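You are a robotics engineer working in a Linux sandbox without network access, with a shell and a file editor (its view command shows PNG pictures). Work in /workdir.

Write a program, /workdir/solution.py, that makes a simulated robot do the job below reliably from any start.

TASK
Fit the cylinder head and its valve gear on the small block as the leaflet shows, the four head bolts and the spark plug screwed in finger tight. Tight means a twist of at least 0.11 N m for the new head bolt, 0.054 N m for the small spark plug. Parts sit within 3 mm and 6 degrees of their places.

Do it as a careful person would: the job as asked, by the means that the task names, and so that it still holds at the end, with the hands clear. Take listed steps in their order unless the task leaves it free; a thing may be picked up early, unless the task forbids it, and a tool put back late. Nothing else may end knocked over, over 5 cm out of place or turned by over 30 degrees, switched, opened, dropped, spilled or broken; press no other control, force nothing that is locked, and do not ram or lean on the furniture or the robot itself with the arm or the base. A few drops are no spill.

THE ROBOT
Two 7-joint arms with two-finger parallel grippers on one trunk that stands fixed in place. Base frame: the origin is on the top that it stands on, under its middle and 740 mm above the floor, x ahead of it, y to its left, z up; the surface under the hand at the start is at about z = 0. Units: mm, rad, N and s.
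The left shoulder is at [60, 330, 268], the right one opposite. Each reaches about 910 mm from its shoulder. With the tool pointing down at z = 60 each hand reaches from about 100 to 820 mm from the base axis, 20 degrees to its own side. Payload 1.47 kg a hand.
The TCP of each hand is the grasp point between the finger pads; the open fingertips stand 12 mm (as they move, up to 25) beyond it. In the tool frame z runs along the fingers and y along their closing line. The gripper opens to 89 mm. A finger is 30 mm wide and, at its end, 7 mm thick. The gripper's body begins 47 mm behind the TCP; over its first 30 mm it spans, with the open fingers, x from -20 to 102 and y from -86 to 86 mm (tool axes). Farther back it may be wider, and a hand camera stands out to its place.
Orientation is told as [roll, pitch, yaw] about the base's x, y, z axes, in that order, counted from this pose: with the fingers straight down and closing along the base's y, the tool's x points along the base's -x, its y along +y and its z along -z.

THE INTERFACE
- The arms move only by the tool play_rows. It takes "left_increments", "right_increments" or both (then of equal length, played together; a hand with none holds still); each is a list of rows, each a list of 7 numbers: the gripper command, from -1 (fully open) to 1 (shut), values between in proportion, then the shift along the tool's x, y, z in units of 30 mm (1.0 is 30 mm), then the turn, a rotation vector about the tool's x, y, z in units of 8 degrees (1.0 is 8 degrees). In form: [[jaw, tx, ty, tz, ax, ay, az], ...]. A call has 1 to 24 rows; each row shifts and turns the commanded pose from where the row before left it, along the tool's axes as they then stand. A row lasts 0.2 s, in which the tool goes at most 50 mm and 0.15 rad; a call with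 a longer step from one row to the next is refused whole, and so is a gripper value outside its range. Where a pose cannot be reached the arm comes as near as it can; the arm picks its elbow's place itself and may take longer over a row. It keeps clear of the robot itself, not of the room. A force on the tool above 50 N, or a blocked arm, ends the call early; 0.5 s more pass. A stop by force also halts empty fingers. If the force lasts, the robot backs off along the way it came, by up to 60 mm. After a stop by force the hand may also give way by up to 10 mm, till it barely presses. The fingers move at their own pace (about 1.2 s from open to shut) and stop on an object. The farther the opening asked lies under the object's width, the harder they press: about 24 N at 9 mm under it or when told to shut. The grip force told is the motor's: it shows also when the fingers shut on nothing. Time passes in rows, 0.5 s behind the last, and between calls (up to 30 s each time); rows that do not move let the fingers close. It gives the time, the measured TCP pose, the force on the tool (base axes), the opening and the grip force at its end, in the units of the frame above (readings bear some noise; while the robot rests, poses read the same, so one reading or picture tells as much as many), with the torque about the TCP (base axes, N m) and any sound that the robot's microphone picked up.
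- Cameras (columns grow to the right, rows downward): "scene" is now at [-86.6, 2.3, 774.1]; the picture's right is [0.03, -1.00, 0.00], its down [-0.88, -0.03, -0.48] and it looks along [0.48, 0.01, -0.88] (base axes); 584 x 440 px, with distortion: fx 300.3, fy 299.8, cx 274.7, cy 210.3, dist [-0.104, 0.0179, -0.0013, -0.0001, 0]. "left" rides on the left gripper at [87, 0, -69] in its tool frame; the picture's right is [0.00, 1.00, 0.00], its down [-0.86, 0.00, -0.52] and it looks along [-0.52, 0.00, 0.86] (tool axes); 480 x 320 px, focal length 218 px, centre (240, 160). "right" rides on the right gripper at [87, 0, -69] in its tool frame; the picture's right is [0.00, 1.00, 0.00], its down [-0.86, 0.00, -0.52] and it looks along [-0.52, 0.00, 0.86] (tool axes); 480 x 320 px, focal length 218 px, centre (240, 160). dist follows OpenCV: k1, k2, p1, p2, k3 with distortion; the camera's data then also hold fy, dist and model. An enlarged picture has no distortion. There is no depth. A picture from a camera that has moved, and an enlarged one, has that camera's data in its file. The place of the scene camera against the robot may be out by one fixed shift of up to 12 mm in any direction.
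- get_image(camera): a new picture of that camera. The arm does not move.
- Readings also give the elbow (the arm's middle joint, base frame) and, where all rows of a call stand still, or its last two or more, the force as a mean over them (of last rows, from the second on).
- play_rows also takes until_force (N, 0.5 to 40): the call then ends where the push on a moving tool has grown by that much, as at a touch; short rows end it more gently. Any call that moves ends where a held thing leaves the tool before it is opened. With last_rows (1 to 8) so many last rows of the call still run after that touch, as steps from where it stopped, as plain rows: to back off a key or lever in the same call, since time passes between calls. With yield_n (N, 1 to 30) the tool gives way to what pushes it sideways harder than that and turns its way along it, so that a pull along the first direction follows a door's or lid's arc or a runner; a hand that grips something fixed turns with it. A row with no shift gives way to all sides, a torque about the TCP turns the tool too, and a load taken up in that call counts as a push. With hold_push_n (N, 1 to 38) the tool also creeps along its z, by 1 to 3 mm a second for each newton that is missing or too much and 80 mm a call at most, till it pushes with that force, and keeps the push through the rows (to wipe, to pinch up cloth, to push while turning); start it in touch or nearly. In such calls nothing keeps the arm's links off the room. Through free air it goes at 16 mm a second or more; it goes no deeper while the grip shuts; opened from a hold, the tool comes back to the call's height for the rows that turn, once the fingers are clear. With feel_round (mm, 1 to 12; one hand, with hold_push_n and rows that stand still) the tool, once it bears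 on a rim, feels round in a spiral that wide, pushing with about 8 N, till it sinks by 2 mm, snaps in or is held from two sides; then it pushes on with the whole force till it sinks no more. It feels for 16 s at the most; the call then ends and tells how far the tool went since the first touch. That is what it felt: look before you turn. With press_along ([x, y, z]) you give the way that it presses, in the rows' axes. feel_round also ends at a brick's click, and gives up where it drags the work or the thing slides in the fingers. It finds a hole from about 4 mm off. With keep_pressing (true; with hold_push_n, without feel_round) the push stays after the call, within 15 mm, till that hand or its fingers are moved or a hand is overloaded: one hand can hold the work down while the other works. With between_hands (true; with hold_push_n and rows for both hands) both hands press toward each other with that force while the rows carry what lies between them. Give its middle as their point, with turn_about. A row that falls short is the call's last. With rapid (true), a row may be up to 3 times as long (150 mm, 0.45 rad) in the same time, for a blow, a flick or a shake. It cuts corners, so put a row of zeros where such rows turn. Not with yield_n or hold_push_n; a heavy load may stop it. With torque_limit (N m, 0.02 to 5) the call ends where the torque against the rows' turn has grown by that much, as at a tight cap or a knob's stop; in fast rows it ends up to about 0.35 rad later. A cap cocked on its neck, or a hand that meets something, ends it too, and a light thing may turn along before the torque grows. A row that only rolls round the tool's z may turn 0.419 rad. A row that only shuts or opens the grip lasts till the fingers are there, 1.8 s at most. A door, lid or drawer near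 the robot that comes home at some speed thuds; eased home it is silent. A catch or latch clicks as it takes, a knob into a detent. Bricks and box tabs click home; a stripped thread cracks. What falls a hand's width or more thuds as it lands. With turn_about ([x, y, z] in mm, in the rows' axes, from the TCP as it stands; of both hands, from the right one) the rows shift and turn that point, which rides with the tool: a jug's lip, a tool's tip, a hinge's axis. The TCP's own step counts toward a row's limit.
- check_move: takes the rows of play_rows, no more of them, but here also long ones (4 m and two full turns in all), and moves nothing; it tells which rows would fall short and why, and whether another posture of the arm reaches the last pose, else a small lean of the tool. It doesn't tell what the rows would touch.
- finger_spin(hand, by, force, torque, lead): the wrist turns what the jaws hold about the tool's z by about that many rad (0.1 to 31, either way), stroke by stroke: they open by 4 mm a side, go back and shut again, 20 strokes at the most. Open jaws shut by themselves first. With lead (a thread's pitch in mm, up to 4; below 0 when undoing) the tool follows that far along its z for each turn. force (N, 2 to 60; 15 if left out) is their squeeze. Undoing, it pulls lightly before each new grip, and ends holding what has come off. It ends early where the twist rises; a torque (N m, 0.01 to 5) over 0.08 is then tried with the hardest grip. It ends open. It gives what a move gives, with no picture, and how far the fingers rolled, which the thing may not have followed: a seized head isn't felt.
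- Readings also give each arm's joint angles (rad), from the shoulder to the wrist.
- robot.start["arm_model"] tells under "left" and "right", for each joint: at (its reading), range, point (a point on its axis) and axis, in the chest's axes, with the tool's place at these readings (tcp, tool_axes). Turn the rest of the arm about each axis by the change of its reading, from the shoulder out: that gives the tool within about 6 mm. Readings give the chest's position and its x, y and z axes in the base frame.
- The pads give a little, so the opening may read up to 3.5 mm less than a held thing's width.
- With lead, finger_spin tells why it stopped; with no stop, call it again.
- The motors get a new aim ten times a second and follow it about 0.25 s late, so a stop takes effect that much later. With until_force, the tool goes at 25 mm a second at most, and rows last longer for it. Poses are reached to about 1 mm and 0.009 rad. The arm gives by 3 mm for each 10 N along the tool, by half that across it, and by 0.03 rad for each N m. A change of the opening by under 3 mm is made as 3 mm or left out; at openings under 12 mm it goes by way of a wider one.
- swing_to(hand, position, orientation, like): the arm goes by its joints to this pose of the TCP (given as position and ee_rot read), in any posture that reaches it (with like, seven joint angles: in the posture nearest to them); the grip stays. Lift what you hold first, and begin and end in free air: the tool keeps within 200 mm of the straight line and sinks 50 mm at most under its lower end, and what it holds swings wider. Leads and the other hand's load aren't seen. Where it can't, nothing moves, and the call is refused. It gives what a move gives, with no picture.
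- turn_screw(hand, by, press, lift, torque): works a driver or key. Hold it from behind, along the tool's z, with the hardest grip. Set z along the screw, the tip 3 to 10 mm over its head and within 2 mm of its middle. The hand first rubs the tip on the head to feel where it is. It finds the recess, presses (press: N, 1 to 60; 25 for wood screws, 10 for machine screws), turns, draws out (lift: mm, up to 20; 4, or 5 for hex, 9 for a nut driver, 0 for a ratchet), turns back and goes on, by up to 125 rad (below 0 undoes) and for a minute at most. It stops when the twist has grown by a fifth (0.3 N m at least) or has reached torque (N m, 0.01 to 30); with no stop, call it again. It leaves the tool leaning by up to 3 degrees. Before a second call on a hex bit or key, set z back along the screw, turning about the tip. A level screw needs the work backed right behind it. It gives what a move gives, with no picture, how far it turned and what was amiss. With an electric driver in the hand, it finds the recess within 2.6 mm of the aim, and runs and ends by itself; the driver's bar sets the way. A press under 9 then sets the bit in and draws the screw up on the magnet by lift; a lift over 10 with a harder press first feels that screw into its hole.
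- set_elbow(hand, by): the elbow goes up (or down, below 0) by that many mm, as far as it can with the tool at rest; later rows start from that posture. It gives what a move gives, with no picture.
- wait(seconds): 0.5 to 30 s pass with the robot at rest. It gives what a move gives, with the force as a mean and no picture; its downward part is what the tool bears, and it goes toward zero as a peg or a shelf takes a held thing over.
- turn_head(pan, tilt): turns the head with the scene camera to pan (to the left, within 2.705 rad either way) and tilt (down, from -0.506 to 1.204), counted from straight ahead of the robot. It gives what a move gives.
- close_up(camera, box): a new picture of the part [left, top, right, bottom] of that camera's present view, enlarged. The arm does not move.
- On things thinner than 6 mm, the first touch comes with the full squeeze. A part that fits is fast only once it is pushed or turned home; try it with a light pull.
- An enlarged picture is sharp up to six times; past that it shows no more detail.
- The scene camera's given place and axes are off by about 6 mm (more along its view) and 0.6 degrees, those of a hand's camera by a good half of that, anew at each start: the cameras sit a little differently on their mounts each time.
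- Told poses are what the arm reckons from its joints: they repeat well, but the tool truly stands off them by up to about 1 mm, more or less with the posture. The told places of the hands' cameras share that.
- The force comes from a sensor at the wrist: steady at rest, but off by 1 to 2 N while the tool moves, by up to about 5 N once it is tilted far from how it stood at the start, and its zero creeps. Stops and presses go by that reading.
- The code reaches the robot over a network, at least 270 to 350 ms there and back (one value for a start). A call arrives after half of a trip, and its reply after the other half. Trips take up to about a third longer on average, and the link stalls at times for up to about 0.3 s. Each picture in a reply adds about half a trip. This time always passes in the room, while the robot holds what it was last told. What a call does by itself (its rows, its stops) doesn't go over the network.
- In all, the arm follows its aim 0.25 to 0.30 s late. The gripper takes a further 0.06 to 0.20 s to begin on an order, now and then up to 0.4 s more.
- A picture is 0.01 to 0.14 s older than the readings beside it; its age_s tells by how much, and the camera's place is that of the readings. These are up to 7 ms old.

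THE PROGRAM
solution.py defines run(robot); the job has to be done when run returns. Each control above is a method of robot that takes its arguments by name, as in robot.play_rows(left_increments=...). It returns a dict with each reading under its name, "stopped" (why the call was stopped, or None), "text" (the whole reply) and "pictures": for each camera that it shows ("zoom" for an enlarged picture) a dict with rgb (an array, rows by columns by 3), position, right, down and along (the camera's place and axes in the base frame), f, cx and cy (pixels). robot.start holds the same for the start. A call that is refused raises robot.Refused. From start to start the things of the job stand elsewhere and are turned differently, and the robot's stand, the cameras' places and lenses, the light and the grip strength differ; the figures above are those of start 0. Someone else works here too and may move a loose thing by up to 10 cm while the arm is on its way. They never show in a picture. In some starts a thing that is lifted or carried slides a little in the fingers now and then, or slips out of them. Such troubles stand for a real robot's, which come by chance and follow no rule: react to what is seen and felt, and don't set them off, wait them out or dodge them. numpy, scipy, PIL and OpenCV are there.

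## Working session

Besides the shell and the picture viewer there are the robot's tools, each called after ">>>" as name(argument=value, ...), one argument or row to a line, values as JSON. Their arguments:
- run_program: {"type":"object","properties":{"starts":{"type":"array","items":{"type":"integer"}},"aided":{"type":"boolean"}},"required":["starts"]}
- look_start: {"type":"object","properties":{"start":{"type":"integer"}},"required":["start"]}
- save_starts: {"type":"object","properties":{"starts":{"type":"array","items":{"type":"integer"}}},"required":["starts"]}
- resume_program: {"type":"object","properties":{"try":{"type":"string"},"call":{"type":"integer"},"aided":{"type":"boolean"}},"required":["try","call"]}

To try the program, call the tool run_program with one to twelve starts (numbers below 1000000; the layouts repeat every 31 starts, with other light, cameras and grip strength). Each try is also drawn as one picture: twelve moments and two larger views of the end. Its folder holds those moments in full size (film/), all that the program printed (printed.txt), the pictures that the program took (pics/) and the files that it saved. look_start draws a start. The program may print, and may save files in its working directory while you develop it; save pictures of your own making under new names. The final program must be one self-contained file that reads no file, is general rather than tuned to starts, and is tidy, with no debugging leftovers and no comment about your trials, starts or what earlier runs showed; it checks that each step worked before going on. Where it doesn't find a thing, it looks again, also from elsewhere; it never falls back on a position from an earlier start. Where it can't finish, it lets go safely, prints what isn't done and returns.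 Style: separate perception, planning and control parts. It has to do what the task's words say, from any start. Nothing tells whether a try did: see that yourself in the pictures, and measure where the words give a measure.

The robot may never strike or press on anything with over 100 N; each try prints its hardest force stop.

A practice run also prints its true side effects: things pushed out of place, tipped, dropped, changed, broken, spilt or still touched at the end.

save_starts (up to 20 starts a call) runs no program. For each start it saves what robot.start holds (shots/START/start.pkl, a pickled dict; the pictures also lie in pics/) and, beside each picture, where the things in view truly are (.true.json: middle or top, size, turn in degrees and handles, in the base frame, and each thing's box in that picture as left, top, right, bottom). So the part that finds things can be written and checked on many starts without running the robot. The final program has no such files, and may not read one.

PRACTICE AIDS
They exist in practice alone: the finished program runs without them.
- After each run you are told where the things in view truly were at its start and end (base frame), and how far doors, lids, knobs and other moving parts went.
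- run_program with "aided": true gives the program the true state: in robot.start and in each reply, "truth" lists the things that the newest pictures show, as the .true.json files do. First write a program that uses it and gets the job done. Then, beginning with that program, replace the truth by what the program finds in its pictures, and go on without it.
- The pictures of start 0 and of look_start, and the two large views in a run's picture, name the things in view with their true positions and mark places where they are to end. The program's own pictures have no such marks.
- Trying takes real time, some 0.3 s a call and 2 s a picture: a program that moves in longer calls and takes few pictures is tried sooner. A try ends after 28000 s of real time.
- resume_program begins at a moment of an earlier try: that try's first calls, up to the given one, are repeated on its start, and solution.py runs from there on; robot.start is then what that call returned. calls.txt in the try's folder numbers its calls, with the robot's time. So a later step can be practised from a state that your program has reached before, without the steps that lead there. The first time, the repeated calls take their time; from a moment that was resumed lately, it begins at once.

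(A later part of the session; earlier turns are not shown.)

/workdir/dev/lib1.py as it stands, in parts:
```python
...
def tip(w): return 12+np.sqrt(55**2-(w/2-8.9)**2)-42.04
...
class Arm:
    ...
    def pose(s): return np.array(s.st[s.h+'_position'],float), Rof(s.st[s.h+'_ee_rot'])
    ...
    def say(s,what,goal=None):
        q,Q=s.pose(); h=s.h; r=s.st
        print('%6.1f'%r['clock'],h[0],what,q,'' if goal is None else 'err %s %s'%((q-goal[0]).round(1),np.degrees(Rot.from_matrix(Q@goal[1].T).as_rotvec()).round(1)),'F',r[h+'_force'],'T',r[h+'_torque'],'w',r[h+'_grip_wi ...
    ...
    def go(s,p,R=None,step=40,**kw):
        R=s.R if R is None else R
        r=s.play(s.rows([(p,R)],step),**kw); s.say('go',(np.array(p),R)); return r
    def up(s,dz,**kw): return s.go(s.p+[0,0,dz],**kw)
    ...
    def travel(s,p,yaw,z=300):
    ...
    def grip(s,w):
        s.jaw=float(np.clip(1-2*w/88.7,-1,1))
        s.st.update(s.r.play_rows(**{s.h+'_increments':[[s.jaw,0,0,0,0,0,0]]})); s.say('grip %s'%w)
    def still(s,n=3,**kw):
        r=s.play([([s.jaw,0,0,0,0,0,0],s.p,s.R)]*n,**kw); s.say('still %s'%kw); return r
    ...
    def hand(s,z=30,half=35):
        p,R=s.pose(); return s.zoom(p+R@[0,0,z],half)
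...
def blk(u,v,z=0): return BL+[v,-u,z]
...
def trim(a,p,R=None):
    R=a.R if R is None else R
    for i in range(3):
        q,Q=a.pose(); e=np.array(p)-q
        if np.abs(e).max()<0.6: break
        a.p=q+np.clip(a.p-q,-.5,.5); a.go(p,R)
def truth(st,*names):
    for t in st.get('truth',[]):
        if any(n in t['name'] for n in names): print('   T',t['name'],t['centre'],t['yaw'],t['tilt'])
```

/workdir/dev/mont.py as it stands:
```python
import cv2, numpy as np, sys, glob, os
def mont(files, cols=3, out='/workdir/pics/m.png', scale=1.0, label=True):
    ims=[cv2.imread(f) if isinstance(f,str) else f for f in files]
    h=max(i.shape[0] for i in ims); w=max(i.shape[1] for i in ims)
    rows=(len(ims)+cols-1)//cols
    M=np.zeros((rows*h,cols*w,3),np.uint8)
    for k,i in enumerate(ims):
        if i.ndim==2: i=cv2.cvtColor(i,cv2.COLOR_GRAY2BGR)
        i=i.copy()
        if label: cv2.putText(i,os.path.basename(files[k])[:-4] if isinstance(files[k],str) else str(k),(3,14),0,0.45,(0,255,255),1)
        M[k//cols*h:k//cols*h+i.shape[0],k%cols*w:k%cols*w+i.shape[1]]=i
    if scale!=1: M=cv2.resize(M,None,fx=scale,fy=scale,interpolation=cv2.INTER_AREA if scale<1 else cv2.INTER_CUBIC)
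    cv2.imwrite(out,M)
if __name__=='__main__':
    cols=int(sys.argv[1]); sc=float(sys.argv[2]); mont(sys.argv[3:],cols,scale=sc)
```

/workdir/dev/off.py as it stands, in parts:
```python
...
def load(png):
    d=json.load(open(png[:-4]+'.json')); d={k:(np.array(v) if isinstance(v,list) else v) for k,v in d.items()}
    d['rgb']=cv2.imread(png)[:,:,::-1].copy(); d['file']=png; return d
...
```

View /workdir/pics/m.png

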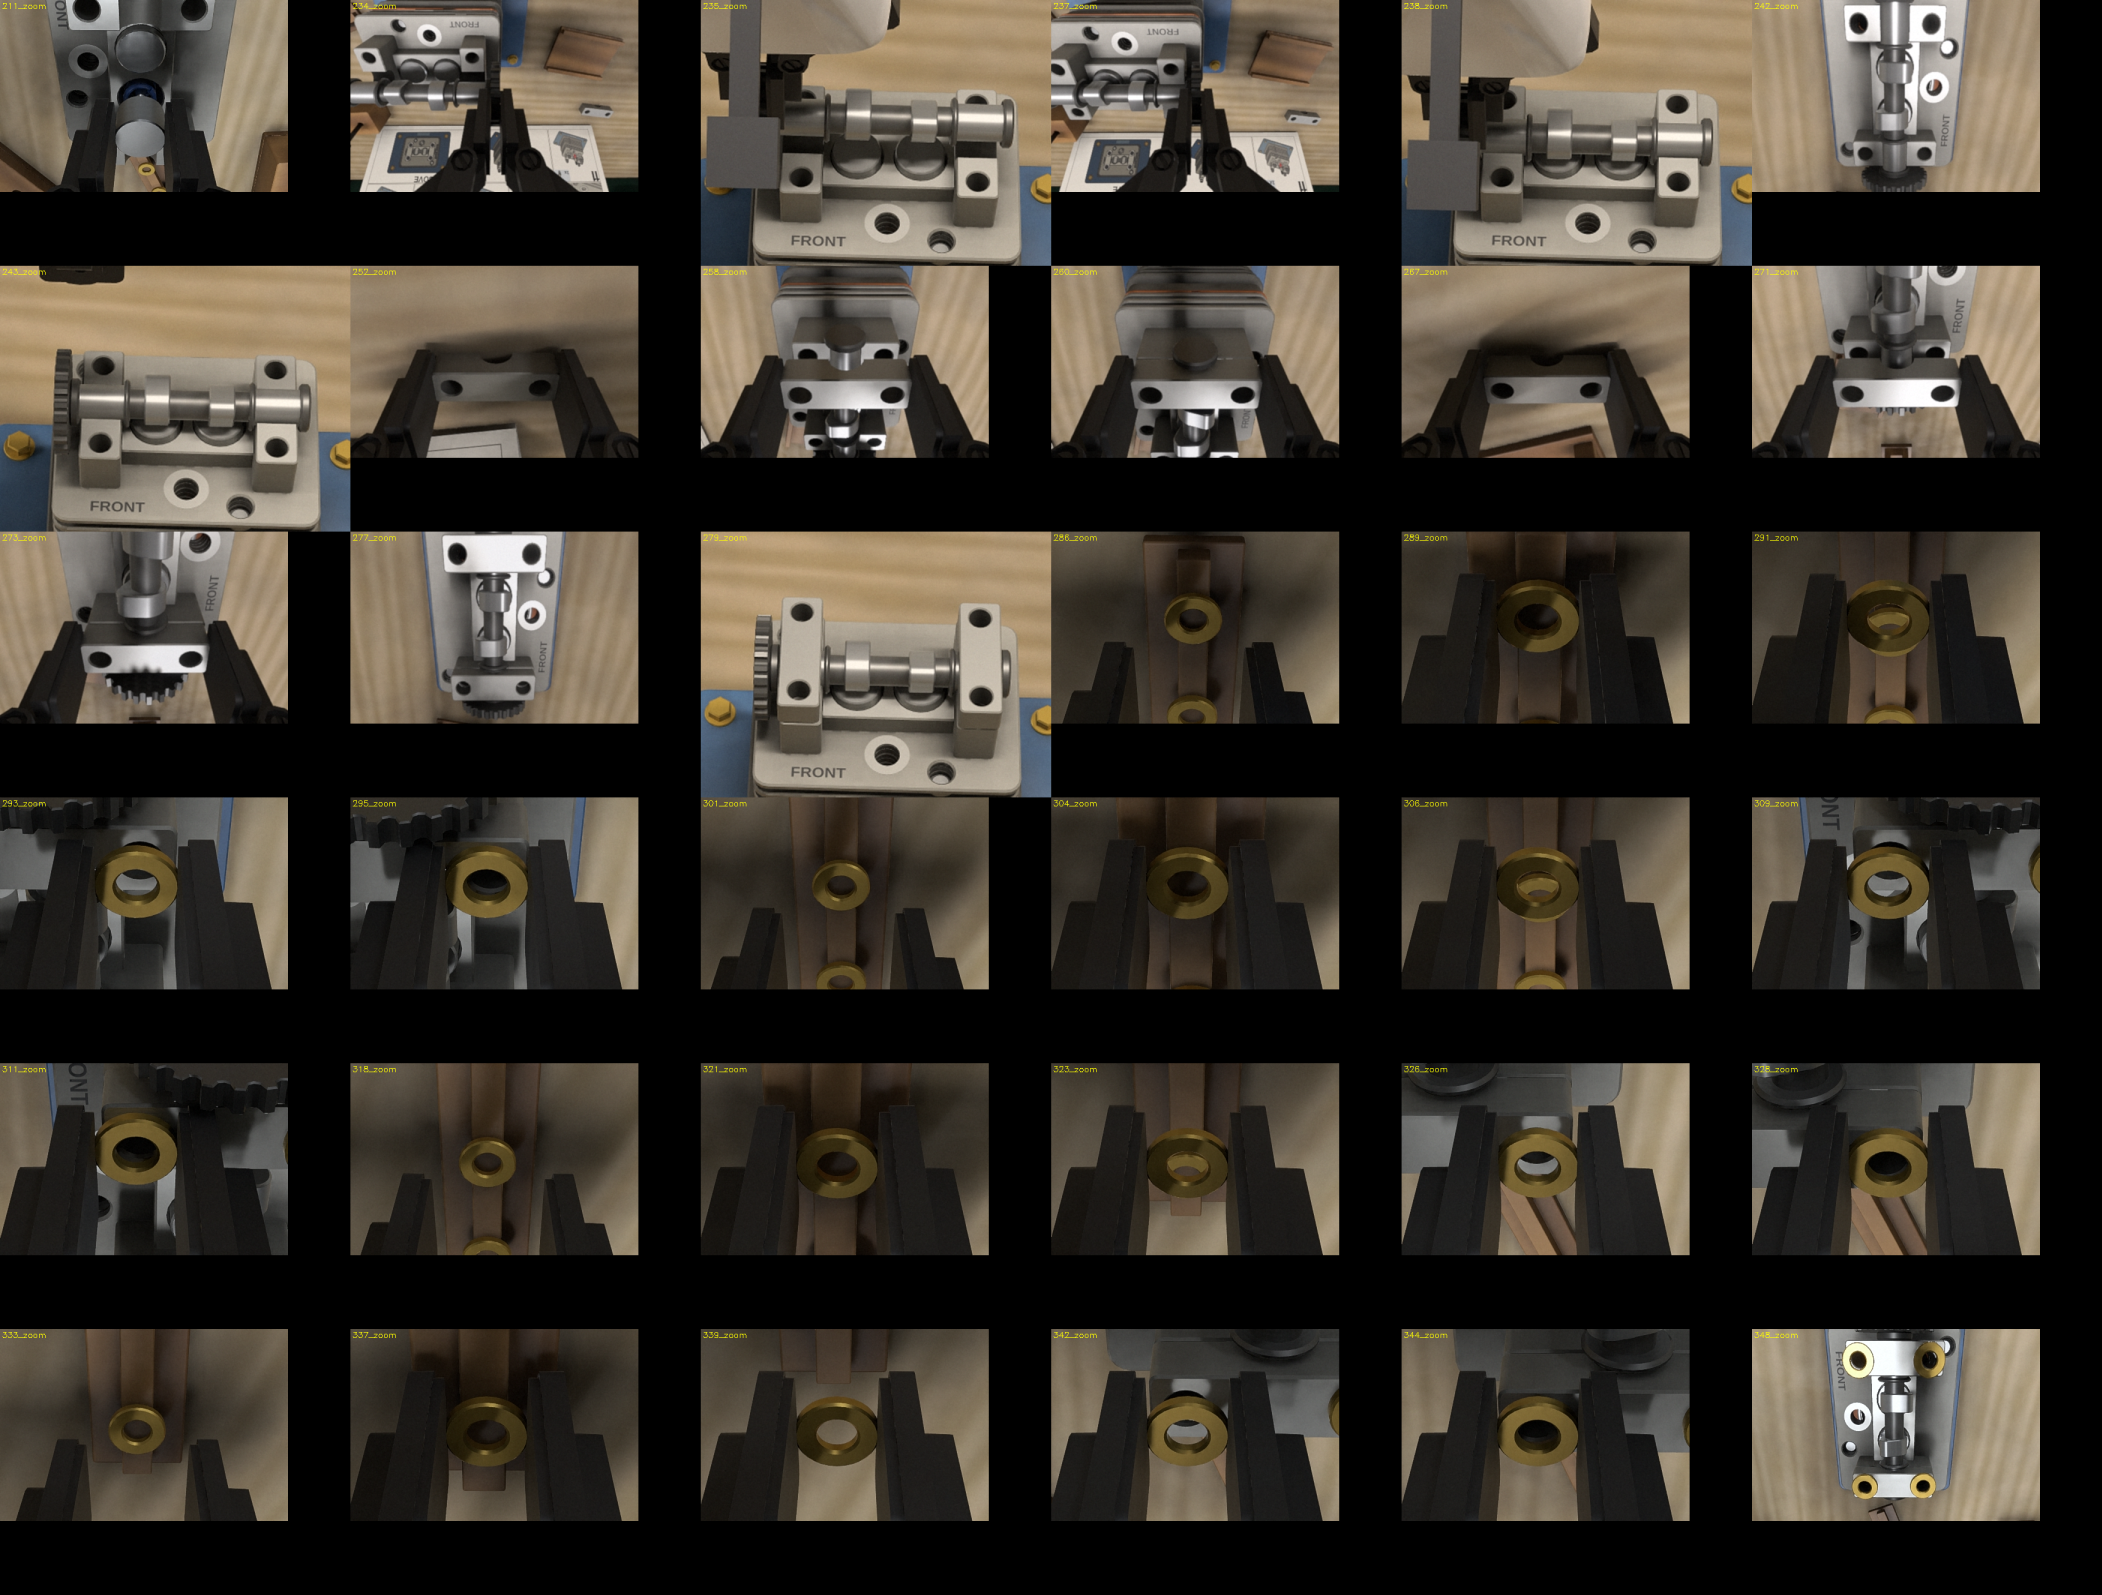

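```bash
cd /workdir; cat > dev/e13.py <<'EOF'
def anchor(a):
    a.p,a.R=a.pose()
def spin(a,**kw):
    r=a.r.finger_spin(hand=a.h,**kw); a.st.update(r); anchor(a); a.say('spin %s'%kw); print('     rot',r[a.h+'_ee_rot'],r[a.h+'_joint angles']); a.jaw=1-2*r[a.h+'_grip_width']/88.7
def run(robot):
    st=dict(robot.start); a=Arm(robot,'right',st)
    k=0
    for P,yaw,(u,v) in (([488,-184],-86,(38,20)),([491,-232],-69,(-38,20)),([494,-280],-52,(-38,-20))):
        a.grip(28); z=91-5.5+tip(13)
        a.travel([*P,z+25],yaw-(0,30,0)[k],z=260); trim(a,[*P,z+25]); a.hand(45,25)
        a.go([*P,z],until_force=5); a.grip(0); a.hand(25,20); a.up(60,step=10); a.hand(70,50)
        g=blk(u,v,2+63+85-5.5+tip(13))
        a.travel(g+[0,0,6],-90,z=270); trim(a,g+[0,0,6]); a.hand(70,50); a.hand(105,15)
        a.still(12,hold_push_n=3); a.hand(); a.still(24,hold_push_n=3); a.hand()
        spin(a,by=31,torque=0.2,lead=1.25); a.hand()
        spin(a,by=31,torque=0.2,lead=1.25); a.hand()
        a.grip(26); a.up(60); anchor(a); st.update(a.hand(90,50)); truth(st,'bolt','washer','cap'); k+=1
EOF
cat dev/lib1.py dev/e13.py > solution.py
```

```text
(no output)
```

>>> resume_program(
  try="014_start0",
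  call=301,
  aided=true,
)

```text
start 0: the program ran to its end; ended at 654 s after 71 calls; force stops 0; side effects: none; picture: runs/015_start0/film.png
truly, at the start (base frame, mm): head dowel middle [208.0, -68.0, 12.0], turned 165.0 degrees; head gasket middle [379.0, 169.0, 15.0], turned -101.0 degrees; small cylinder head middle [203.0, 218.0, 23.0], turned -145.0 degrees; valve spring middle [478.0, -379.0, 11.0], turned -134.0 degrees; bucket tappet middle [297.0, -427.0, 8.0], turned 126.0 degrees; valve spring middle [234.0, -126.0, 11.0], turned -9.0 degrees; bucket tappet middle [353.0, -342.0, 8.0], turned -39.0 degrees; short camshaft middle [312.0, 454.0, 17.0], turned 2.0 degrees; camshaft cap middle [494.0, 225.0, 7.0], turned -9.0 degrees; camshaft cap middle [411.0, 307.0, 7.0], turned -21.0 degrees; head washer middle [325.0, -164.0, 16.0], turned -69.0 degrees; head washer middle [340.0, -203.0, 16.0], turned -69.0 degrees; head washer middle [355.0, -242.0, 16.0], turned -69.0 degrees; head washer middle [369.0, -281.0, 16.0], turned -69.0 degrees; new head bolt middle [488.0, -184.0, 49.0], turned -86.0 degrees; new head bolt middle [491.0, -232.0, 49.0], turned -69.0 degrees
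truly, at the end (base frame, mm): head dowel middle [300.0, -44.0, 80.0], turned 169.0 degrees; head dowel middle [370.0, 25.0, 80.0], turned -152.0 degrees; head gasket middle [335.0, -21.0, 81.0], turned -90.0 degrees; small cylinder head middle [335.0, -20.0, 105.0], turned -90.0 degrees; bucket tappet middle [335.0, -34.0, 110.0], turned 137.0 degrees; bucket tappet middle [335.0, -6.0, 110.0], turned -39.0 degrees; short camshaft middle [336.0, -17.0, 127.0], turned -90.0 degrees; camshaft cap middle [494.0, 221.0, 7.0], turned -9.0 degrees; camshaft cap middle [411.0, 307.0, 7.0], turned -21.0 degrees; head washer middle [355.0, 18.0, 129.0], turned -92.0 degrees; head washer middle [314.0, 18.0, 134.0], turned -123.0 degrees; head washer middle [454.0, -57.0, 2.0], turned -115.0 degrees; new head bolt middle [424.0, -196.0, 7.0], turned 24.0 degrees; new head bolt middle [355.0, 18.0, 122.0], turned 112.0 degrees; new head bolt middle [571.0, -61.0, 7.0], turned -34.0 degrees; new head bolt middle [497.0, -328.0, 49.0], turned -35.0 degrees
108.0 88
   T head washer [361.0, -56.0, 129.0] -114.0 0
   T new head bolt [424.0, -196.0, 7.0] 24.0 86
   T new head bolt [355.0, 18.0, 122.0] 112.0 0
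   T new head bolt [494.0, -280.0, 49.0] -52.0 0
   T new head bolt [497.0, -328.0, 49.0] -35.0 0
 599.1 r grip 28 [354.8  17.3 262.8]  F [-0.3, 0.2, -0.7] T [-0.03, -0.05, -0.01] w 28.8 0.0  []
 603.7 r travel [ 493.8 -279.9  135.5] err [-0.2  0.1  0.1] [0.1 0.1 0.1] F [-0.6, 0.0, -0.1] T [0.01, -0.08, -0.01] w 28.8 0.0  []
 606.1 r go [ 494.3 -279.7  110.5] err [0.3 0.3 0.1] [0.1 0.1 0.1] F [-0.2, 0.0, -0.3] T [0.02, -0.03, -0.01] w 28.8 0.2  []
 607.5 r grip 0 [ 494.2 -279.6  110.5]  F [-0.2, 0.1, -0.1] T [0.02, -0.07, -0.01] w 16.1 24.3  []
 610.3 r go [ 493.9 -279.7  170.8] err [-0.1  0.3  0.4] [0.1 0.1 0.1] F [-0.3, 0.1, -0.9] T [-0.01, -0.06, -0.02] w 16.1 23.9  []
 614.9 r travel [314.1  18.3 255.3] err [-0.7  0.3  0.1] [ 0.3 -0.  -0.1] F [-0.3, 0.0, -0.8] T [-0.01, -0.03, -0.01] w 16.1 23.7  []
 616.0 r go [314.8  18.5 255.6] err [0.  0.5 0.4] [ 0.2  0.1 -0.1] F [-0.3, 0.1, -0.9] T [0.0, -0.04, -0.02] w 16.1 23.8  []
 620.2 r still {'hold_push_n': 3} [315.7  18.4 245.8]  F [-0.4, 0.2, 2.6] T [0.0, -0.01, -0.02] w 16.1 24.1  []
 626.4 r still {'hold_push_n': 3} [315.5  18.5 245.9]  F [0.1, -0.2, 1.6] T [0.0, -0.1, -0.02] w 16.1 23.6  []
 647.4 r spin {'by': 31, 'torque': 0.2, 'lead': 1.25} [314.5  17.8 243.1]  F [-0.1, 0.0, -0.2] T [0.01, -0.01, -0.02] w 0.0 19.2 the grip shut on nothing ['heard: thud', 'fingers rolled: 3.316', 'strokes: 2']
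     rot [0.004, -0.003, -1.749] [0.607, -0.143, 0.318, 2.145, 0.044, 1.134, -0.489]
 650.3 r spin {'by': 31, 'torque': 0.2, 'lead': 1.25} [314.5  17.8 243.1]  F [-0.4, -0.3, -0.3] T [0.05, -0.07, -0.02] w 0.0 19.3 the jaws are shut, and hold nothing ['fingers rolled: 0.0', 'strokes: 0']
     rot [0.004, -0.003, -1.749] [0.607, -0.143, 0.318, 2.145, 0.044, 1.134, -0.489]
 652.5 r grip 26 [314.5  17.8 243.1]  F [-0.3, -0.2, -0.3] T [0.03, -0.04, -0.01] w 26.0 0.0  []
 653.8 r go [314.2  16.9 302.2] err [-0.3 -0.9 -0.9] [-0.  -0.1  0. ] F [-0.5, 0.2, -0.4] T [-0.03, -0.07, -0.02] w 26.0 0.1  []
   T camshaft cap [494.0, 221.0, 7.0] -9.0 0
   T camshaft cap [411.0, 307.0, 7.0] -21.0 0
   T head washer [355.0, 18.0, 129.0] -92.0 0
   T head washer [314.0, 18.0, 134.0] -123.0 87
   T head washer [454.0, -57.0, 2.0] -115.0 0
   T new head bolt [424.0, -196.0, 7.0] 24.0 86
   T new head bolt [355.0, 18.0, 122.0] 112.0 0
   T new head bolt [571.0, -61.0, 7.0] -34.0 86
```

```bash
cd /workdir; cat runs/015_start0/printed.txt | cut -c1-420 | grep -v " travel "; python3 dev/mont.py 6 0.6 runs/015_start0/pics/*_zoom.png; tail -1 runs/015_start0/calls.txt
```

```text
 487.6 r grip 28 [334.3 -64.1 274.1]  F [-0.5, 0.4, 0.0] T [-0.07, -0.07, -0.01] w 28.8 0.1  []
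 492.1 r go [ 487.6 -184.   135.3] err [-0.4  0.  -0.1] [ 0.1  0.1 -0.3] F [-0.4, 0.3, -0.3] T [-0.05, -0.06, -0.01] w 28.8 0.1  []
 494.6 r go [ 487.5 -183.7  109.5] err [-0.5  0.3 -0.9] [-0.   0.2 -0.3] F [-0.6, 0.1, -0.3] T [-0.01, -0.1, -0.01] w 28.8 0.0  []
 496.0 r grip 0 [ 487.4 -183.7  109.7]  F [-0.8, 0.2, -0.1] T [-0.02, -0.09, -0.01] w 16.1 23.7  []
 498.7 r go [ 488.2 -183.7  170.2] err [ 0.2  0.3 -0.2] [ 0.1  0.1 -0.3] F [-0.6, 0.2, -1.2] T [-0.02, -0.08, -0.02] w 16.1 24.7  []
 506.2 r still {'hold_push_n': 3} [354.8 -58.  239. ]  F [-0.4, 0.3, -0.4] T [-0.05, -0.07, 0.0] w 16.1 23.7  []
 512.4 r still {'hold_push_n': 3} [355.5 -57.6 234.1]  F [-0.9, 0.1, 2.3] T [0.01, 0.0, -0.02] w 16.1 24.1  []
 533.6 r spin {'by': 31, 'torque': 0.2, 'lead': 1.25} [355.7 -56.4 231.6]  F [-0.2, -0.2, -0.2] T [0.02, -0.03, -0.01] w 0.0 19.6 the grip shut on nothing ['heard: thud', 'fingers rolled: 3.491', 'strokes: 2']
     rot [-0.007, -0.004, -1.918] [0.827, -0.22, -0.077, 2.262, -0.014, 1.105, -0.466]
 536.5 r spin {'by': 31, 'torque': 0.2, 'lead': 1.25} [355.7 -56.4 231.6]  F [-0.1, 0.2, -0.3] T [-0.03, -0.02, -0.01] w 0.0 19.6 the jaws are shut, and hold nothing ['fingers rolled: 0.0', 'strokes: 0']
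     rot [-0.007, -0.004, -1.918] [0.827, -0.22, -0.077, 2.262, -0.014, 1.105, -0.466]
 538.6 r grip 26 [355.7 -56.4 231.5]  F [-0.2, 0.0, -0.1] T [0.0, -0.04, -0.01] w 26.0 0.1  []
 540.0 r go [355.3 -57.3 291.5] err [-0.4 -0.9 -0.1] [ 0.1 -0.1  0. ] F [-0.4, -0.2, -0.5] T [0.03, -0.05, -0.01] w 26.0 0.1  []
   T camshaft cap [494.0, 221.0, 7.0] -9.0 0
   T camshaft cap [411.0, 307.0, 7.0] -21.0 0
   T head washer [315.0, 18.0, 134.0] -107.0 88
   T head washer [361.0, -56.0, 129.0] -114.0 0
   T head washer [363.0, -283.0, 6.0] -64.0 28
   T new head bolt [424.0, -196.0, 7.0] 24.0 86
   T new head bolt [491.0, -232.0, 49.0] -69.0 0
   T new head bolt [494.0, -280.0, 49.0] -52.0 0
 542.0 r grip 28 [355.2 -56.9 291.3]  F [-0.4, 0.1, -0.5] T [-0.02, -0.06, -0.02] w 28.8 0.0  []
 547.9 r go [ 490.3 -231.3  109.5] err [-0.7  0.7 -0.9] [ 0.2  0.2 -0. ] F [-0.4, 0.0, -0.1] T [-0.01, -0.05, -0.01] w 28.8 0.1  []
 549.3 r grip 0 [ 490.3 -231.3  109.9]  F [-0.5, -0.3, -0.2] T [0.06, -0.04, -0.01] w 13.9 24.0  []
 551.9 r go [ 490.6 -231.5  170.5] err [-0.4  0.4  0. ] [ 0.1  0.1 -0. ] F [-0.5, -0.1, -0.4] T [0.02, -0.07, -0.02] w 13.9 24.0  []
 557.1 r go [355.6  17.8 255.2] err [ 0.8 -0.2 -0. ] [-0.1  0.1 -0.1] F [-0.6, -0.4, -0.7] T [0.06, -0.09, -0.01] w 13.9 23.7  []
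 558.2 r go [355.5  17.9 255.2] err [ 0.7 -0.1 -0. ] [-0.1  0.1 -0.1] F [-0.4, -0.1, -0.6] T [0.02, -0.06, -0.01] w 13.9 23.7  []
 559.3 r go [354.2  17.6 255.1] err [-0.6 -0.4 -0.1] [-0.1  0.1 -0.1] F [-0.4, -0.1, -0.5] T [0.02, -0.06, -0.01] w 13.9 24.5  []
 563.5 r still {'hold_push_n': 3} [354.7  18.1 238.3]  F [-0.3, 0.0, -0.7] T [0.0, -0.03, -0.01] w 13.9 23.8  []
 569.7 r still {'hold_push_n': 3} [354.3  18.  206.7]  F [-0.3, 0.0, -0.5] T [0.03, -0.05, -0.02] w 13.9 24.0  []
 590.6 r spin {'by': 31, 'torque': 0.2, 'lead': 1.25} [355.   17.5 202.5]  F [-0.1, 0.2, -0.1] T [-0.03, -0.02, -0.01] w 0.0 19.1 the grip shut on nothing ['fingers rolled: 3.316', 'strokes: 2']
     rot [-0.005, -0.004, -1.749] [0.723, -0.014, 0.141, 2.133, 0.005, 1.028, -0.531]
 593.5 r spin {'by': 31, 'torque': 0.2, 'lead': 1.25} [355.   17.5 202.5]  F [-0.4, 0.2, -0.1] T [-0.03, -0.05, -0.02] w 0.0 20.2 the jaws are shut, and hold nothing ['fingers rolled: 0.0', 'strokes: 0']
     rot [-0.005, -0.004, -1.749] [0.723, -0.014, 0.141, 2.133, 0.005, 1.028, -0.531]
 595.7 r grip 26 [355.   17.5 202.4]  F [-0.3, 0.3, -0.1] T [-0.04, -0.05, -0.01] w 26.0 0.1  []
 596.9 r go [354.7  17.1 262.3] err [-0.3 -0.4 -0.2] [-0.  -0.1  0. ] F [-0.1, 0.2, -0.6] T [-0.04, -0.02, -0.01] w 26.0 0.1  []
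   T camshaft cap [494.0, 221.0, 7.0] -9.0 0
   T camshaft cap [411.0, 307.0, 7.0] -21.0 0
   T head washer [355.0, 18.0, 129.0] -92.0 0
   T head washer [315.0, 18.0, 134.0] -108.0 88
   T head washer [361.0, -56.0, 129.0] -114.0 0
   T new head bolt [424.0, -196.0, 7.0] 24.0 86
   T new head bolt [355.0, 18.0, 122.0] 112.0 0
   T new head bolt [494.0, -280.0, 49.0] -52.0 0
   T new head bolt [497.0, -328.0, 49.0] -35.0 0
 599.1 r grip 28 [354.8  17.3 262.8]  F [-0.3, 0.2, -0.7] T [-0.03, -0.05, -0.01] w 28.8 0.0  []
 606.1 r go [ 494.3 -279.7  110.5] err [0.3 0.3 0.1] [0.1 0.1 0.1] F [-0.2, 0.0, -0.3] T [0.02, -0.03, -0.01] w 28.8 0.2  []
 607.5 r grip 0 [ 494.2 -279.6  110.5]  F [-0.2, 0.1, -0.1] T [0.02, -0.07, -0.01] w 16.1 24.3  []
 610.3 r go [ 493.9 -279.7  170.8] err [-0.1  0.3  0.4] [0.1 0.1 0.1] F [-0.3, 0.1, -0.9] T [-0.01, -0.06, -0.02] w 16.1 23.9  []
 616.0 r go [314.8  18.5 255.6] err [0.  0.5 0.4] [ 0.2  0.1 -0.1] F [-0.3, 0.1, -0.9] T [0.0, -0.04, -0.02] w 16.1 23.8  []
 620.2 r still {'hold_push_n': 3} [315.7  18.4 245.8]  F [-0.4, 0.2, 2.6] T [0.0, -0.01, -0.02] w 16.1 24.1  []
 626.4 r still {'hold_push_n': 3} [315.5  18.5 245.9]  F [0.1, -0.2, 1.6] T [0.0, -0.1, -0.02] w 16.1 23.6  []
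 647.4 r spin {'by': 31, 'torque': 0.2, 'lead': 1.25} [314.5  17.8 243.1]  F [-0.1, 0.0, -0.2] T [0.01, -0.01, -0.02] w 0.0 19.2 the grip shut on nothing ['heard: thud', 'fingers rolled: 3.316', 'strokes: 2']
     rot [0.004, -0.003, -1.749] [0.607, -0.143, 0.318, 2.145, 0.044, 1.134, -0.489]
 650.3 r spin {'by': 31, 'torque': 0.2, 'lead': 1.25} [314.5  17.8 243.1]  F [-0.4, -0.3, -0.3] T [0.05, -0.07, -0.02] w 0.0 19.3 the jaws are shut, and hold nothing ['fingers rolled: 0.0', 'strokes: 0']
     rot [0.004, -0.003, -1.749] [0.607, -0.143, 0.318, 2.145, 0.044, 1.134, -0.489]
 652.5 r grip 26 [314.5  17.8 243.1]  F [-0.3, -0.2, -0.3] T [0.03, -0.04, -0.01] w 26.0 0.0  []
 653.8 r go [314.2  16.9 302.2] err [-0.3 -0.9 -0.9] [-0.  -0.1  0. ] F [-0.5, 0.2, -0.4] T [-0.03, -0.07, -0.02] w 26.0 0.1  []
   T camshaft cap [494.0, 221.0, 7.0] -9.0 0
   T camshaft cap [411.0, 307.0, 7.0] -21.0 0
   T head washer [355.0, 18.0, 129.0] -92.0 0
   T head washer [314.0, 18.0, 134.0] -123.0 87
   T head washer [454.0, -57.0, 2.0] -115.0 0
   T new head bolt [424.0, -196.0, 7.0] 24.0 86
   T new head bolt [355.0, 18.0, 122.0] 112.0 0
   T new head bolt [571.0, -61.0, 7.0] -34.0 86
372 654.1 s close_up
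```

View /workdir/pics/m.png

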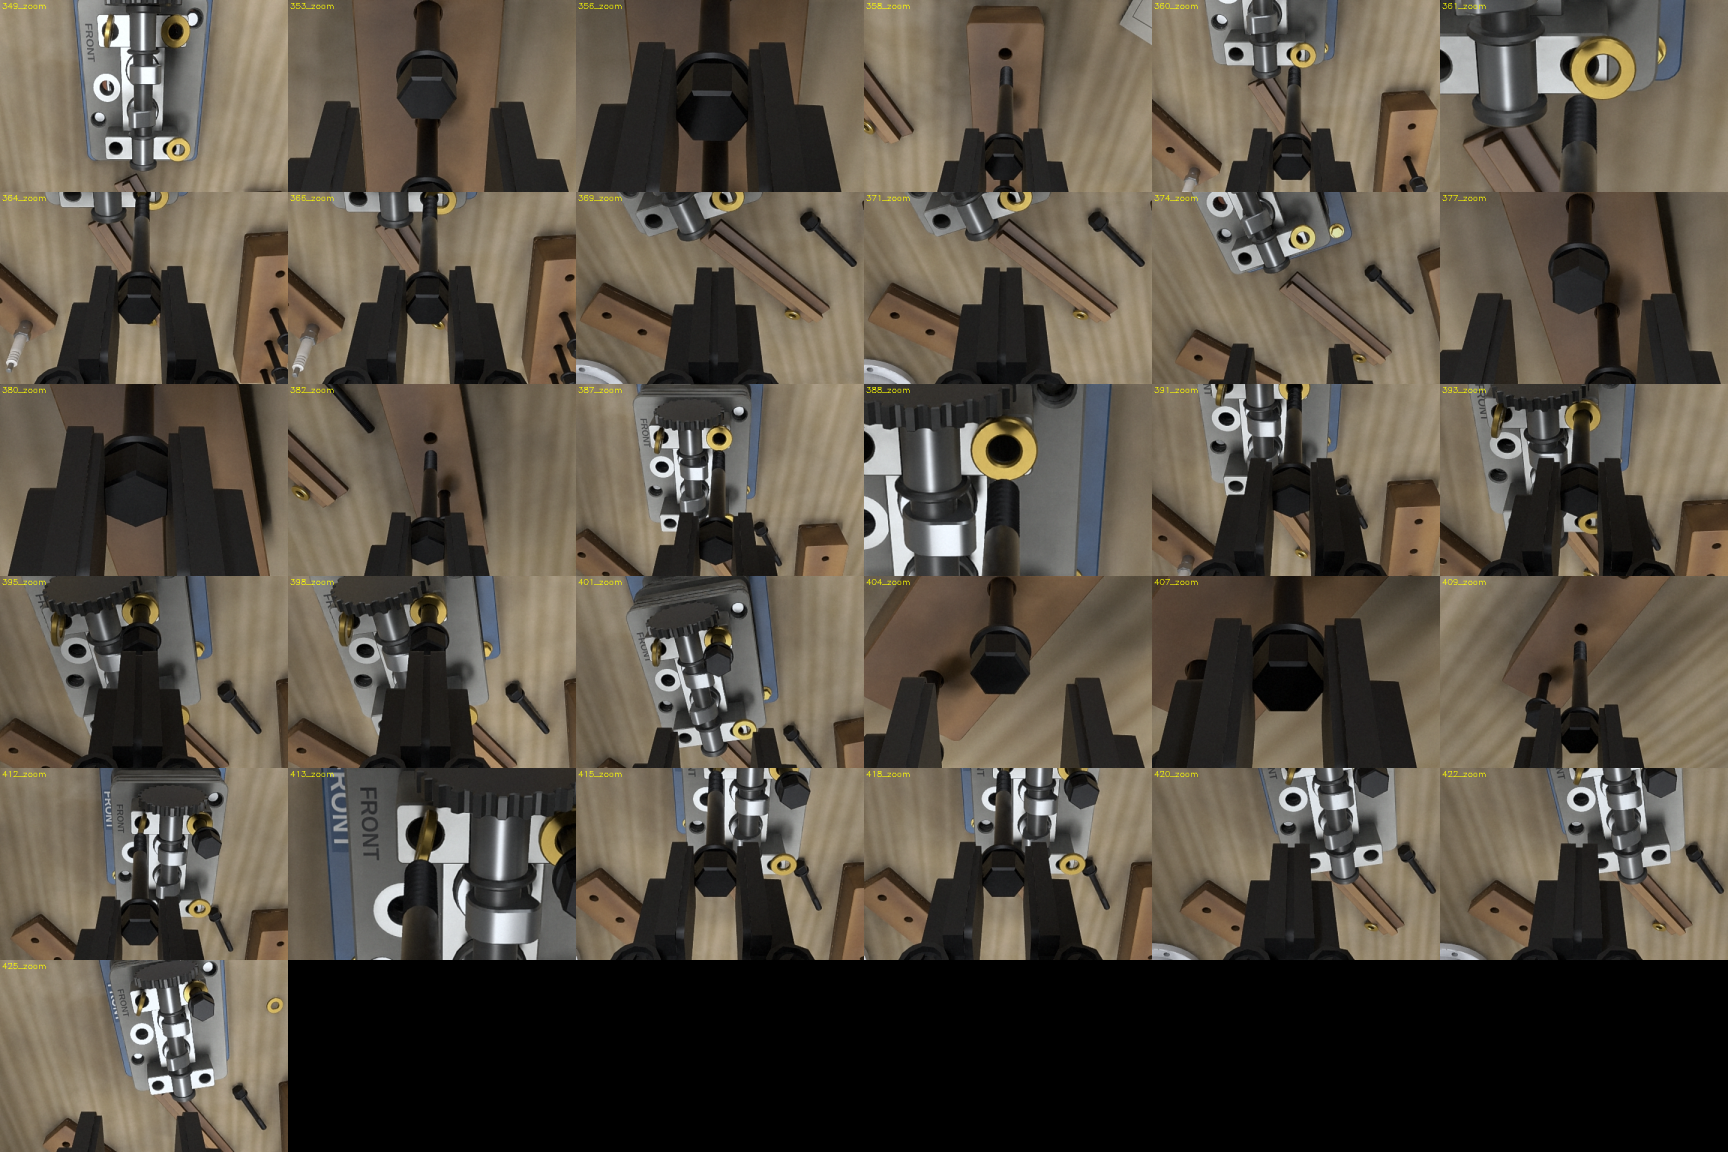

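>>> save_starts(
  starts=[10,11,12,13,14,15,16,17,18,19,20],
)

```text
shots/10: start.pkl, pics/000_scene.true.json, pics/000_right.true.json, pics/000_left.true.json
shots/11: start.pkl, pics/000_scene.true.json, pics/000_right.true.json, pics/000_left.true.json
shots/12: start.pkl, pics/000_scene.true.json, pics/000_right.true.json, pics/000_left.true.json
shots/13: start.pkl, pics/000_scene.true.json, pics/000_right.true.json, pics/000_left.true.json
shots/14: start.pkl, pics/000_scene.true.json, pics/000_right.true.json, pics/000_left.true.json
shots/15: start.pkl, pics/000_scene.true.json, pics/000_right.true.json, pics/000_left.true.json
shots/16: start.pkl, pics/000_scene.true.json, pics/000_right.true.json, pics/000_left.true.json
shots/17: start.pkl, pics/000_scene.true.json, pics/000_right.true.json, pics/000_left.true.json
shots/18: start.pkl, pics/000_scene.true.json, pics/000_right.true.json, pics/000_left.true.json
shots/19: start.pkl, pics/000_scene.true.json, pics/000_right.true.json, pics/000_left.true.json
shots/20: start.pkl, pics/000_scene.true.json, pics/000_right.true.json, pics/000_left.true.json
```

```bash
cd /workdir; python3 - <<'EOF'
import sys; sys.path.insert(0,'dev')
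from mont import mont
import cv2
mont([cv2.imread(f'shots/{k}/pics/000_scene.png')[40:380] for k in range(1,21)],4,scale=0.86)
import pickle
for k in range(21):
    s=pickle.load(open(f'shots/{k}/start.pkl','rb'))
    print(k,s['left_position'],s['left_ee_rot'],s['right_position'],s['right_ee_rot'],s['left_joint angles'][6],s['right_joint angles'][6],s['head pan, tilt'])
print(s.keys()); print(s['pictures']['scene'].keys()); print(s['arm_model']['left'])
EOF
```

```text
0 [317.7, 44.8, 374.4] [0.0, 0.0, 0.0] [403.4, -227.0, 287.9] [0.0, 0.0, -0.002] -2.323 -2.403 [0.03, 1.073]
1 [462.0, -22.6, 283.7] [0.0, 0.0, -0.002] [379.9, -429.9, 300.4] [0.0, 0.0, 0.0] -2.405 2.548 [0.108, 1.119]
2 [452.9, 453.3, 276.0] [0.0, 0.002, 0.0] [388.5, -48.8, 314.5] [-0.002, 0.0, 0.0] 2.569 -2.442 [0.314, 1.021]
3 [379.1, 264.8, 339.2] [-0.003, -0.005, 0.002] [383.6, -77.2, 305.7] [0.0, 0.0, 0.0] -2.327 -2.464 [0.237, 1.087]
4 [376.9, 103.9, 326.7] [0.002, 0.002, -0.002] [412.4, -286.1, 380.0] [0.0, 0.0, 0.0] -2.463 -2.452 [-0.225, 1.141]
5 [370.3, 503.5, 350.6] [0.002, 0.0, 0.0] [389.0, 39.3, 280.1] [0.0, 0.0, 0.002] 2.506 -2.297 [0.468, 1.086]
6 [401.8, 229.5, 312.7] [0.0, 0.0, 0.002] [374.4, -115.2, 347.6] [-0.002, -0.002, -0.002] -2.292 -2.445 [0.284, 0.937]
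7 [412.7, 489.8, 273.3] [0.0, 0.0, 0.0] [462.5, 19.9, 343.7] [0.0, 0.0, 0.0] 2.632 -2.405 [0.396, 1.031]
8 [386.3, 68.0, 296.3] [0.0, 0.0, 0.002] [396.2, -238.4, 285.8] [0.0, 0.0, -0.002] -2.442 -2.405 [0.093, 1.086]
9 [332.6, 207.7, 354.3] [0.0, 0.0, 0.002] [377.1, -104.9, 321.3] [0.0, 0.0, 0.0] -2.485 -2.461 [0.241, 1.138]
10 [319.4, -27.2, 380.0] [0.0, 0.0, 0.0] [414.9, -488.2, 312.0] [0.0, 0.0, 0.0] -2.217 2.512 [-0.187, 1.101]
11 [502.0, 1.1, 281.0] [0.0, 0.0, 0.0] [367.0, -374.9, 348.4] [0.0, 0.0, 0.0] -2.435 2.615 [0.01, 1.096]
12 [516.9, 353.5, 271.2] [-0.004, 0.001, -0.002] [495.1, -79.6, 363.4] [0.0, 0.0, -0.002] 2.33 -2.592 [0.302, 1.079]
13 [429.0, 175.3, 271.4] [0.0, -0.002, -0.003] [342.0, -190.6, 345.2] [0.0, 0.002, 0.0] -2.686 -2.407 [0.152, 1.098]
14 [390.0, 35.0, 306.0] [0.0, 0.0, -0.002] [324.1, -219.8, 378.9] [0.0, 0.002, 0.0] -2.431 -2.405 [-0.185, 1.105]
15 [385.1, 71.6, 296.1] [0.0, 0.0, 0.0] [367.1, -282.2, 332.7] [0.0, 0.0, -0.001] -2.466 -2.431 [0.033, 1.068]
16 [383.7, 77.4, 328.3] [0.0, 0.0, -0.002] [326.6, -216.6, 372.7] [0.0, 0.0, -0.002] -2.452 -2.405 [-0.002, 1.117]
17 [388.5, 41.6, 332.3] [0.0, 0.0, -0.002] [387.2, -402.2, 357.8] [0.0, -0.002, 0.0] -2.44 2.59 [-0.059, 1.141]
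18 [380.2, 93.9, 320.0] [0.0, 0.0, 0.0] [429.8, -172.7, 284.0] [0.0, -0.002, -0.002] -2.457 -2.438 [0.131, 1.141]
19 [373.3, 115.9, 308.4] [-0.002, 0.002, -0.002] [380.6, -262.4, 338.2] [0.0, 0.0, 0.001] -2.416 -2.428 [0.213, 1.089]
20 [388.8, 48.6, 301.0] [0.0, -0.002, 0.0] [396.2, -239.2, 310.7] [-0.003, -0.002, 0.002] -2.45 -2.419 [-0.023, 1.07]
dict_keys(['stopped', 'text', 'clock', 'left_position', 'left_ee_rot', 'left_force', 'left_torque', 'left_grip_width', 'left_grasp_force', 'left_joint angles', 'left_elbow', 'right_position', 'right_ee_rot', 'right_force', 'right_torque', 'right_grip_width', 'right_grasp_force', 'right_joint angles', 'right_elbow', 'chest position', 'chest axes', 'head pan, tilt', 'pictures', 'arm_model'])
dict_keys(['position', 'right', 'down', 'along', 'f', 'cx', 'cy', 'fy', 'dist', 'model', 'age_s', 'rgb'])
{'at': [0.56863, -0.15952, 0.12881, 2.00259, 0.02112, 1.29591, -2.45097], 'range': [[-3.05433, 3.05433], [-2.02458, 2.05949], [-3.05433, 3.05433], [-0.05236, 3.15905], [-3.05433, 3.05433], [-1.65806, 3.10669], [-3.05433, 3.05433]], 'point': [[60.0, 330.0, 0.0], [60.0, 330.0, 0.0], [20.8, 355.1, 289.3], [60.5, 321.7, 297.6], [329.9, 97.2, 279.7], [329.9, 97.2, 279.7], [388.6, 48.8, 182.8]], 'axis': [[0.0, 0.0, -1.0], [0.5385, 0.8427, 0.0], [0.1339, -0.0856, -0.9873], [0.6408, 0.7674, 0.0204], [-0.7426, 0.6129, 0.2701], [0.6366, 0.7712, 0.0001], [-0.0011, 0.0008, 1.0]], 'slides': [False, False, False, False, False, False, False], 'tcp': [388.8, 48.6, 33.0], 'tool_axes': [[-1.0, -0.0006, -0.0011], [-0.0006, 1.0, -0.0008], [0.0011, -0.0008, -1.0]]}
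```

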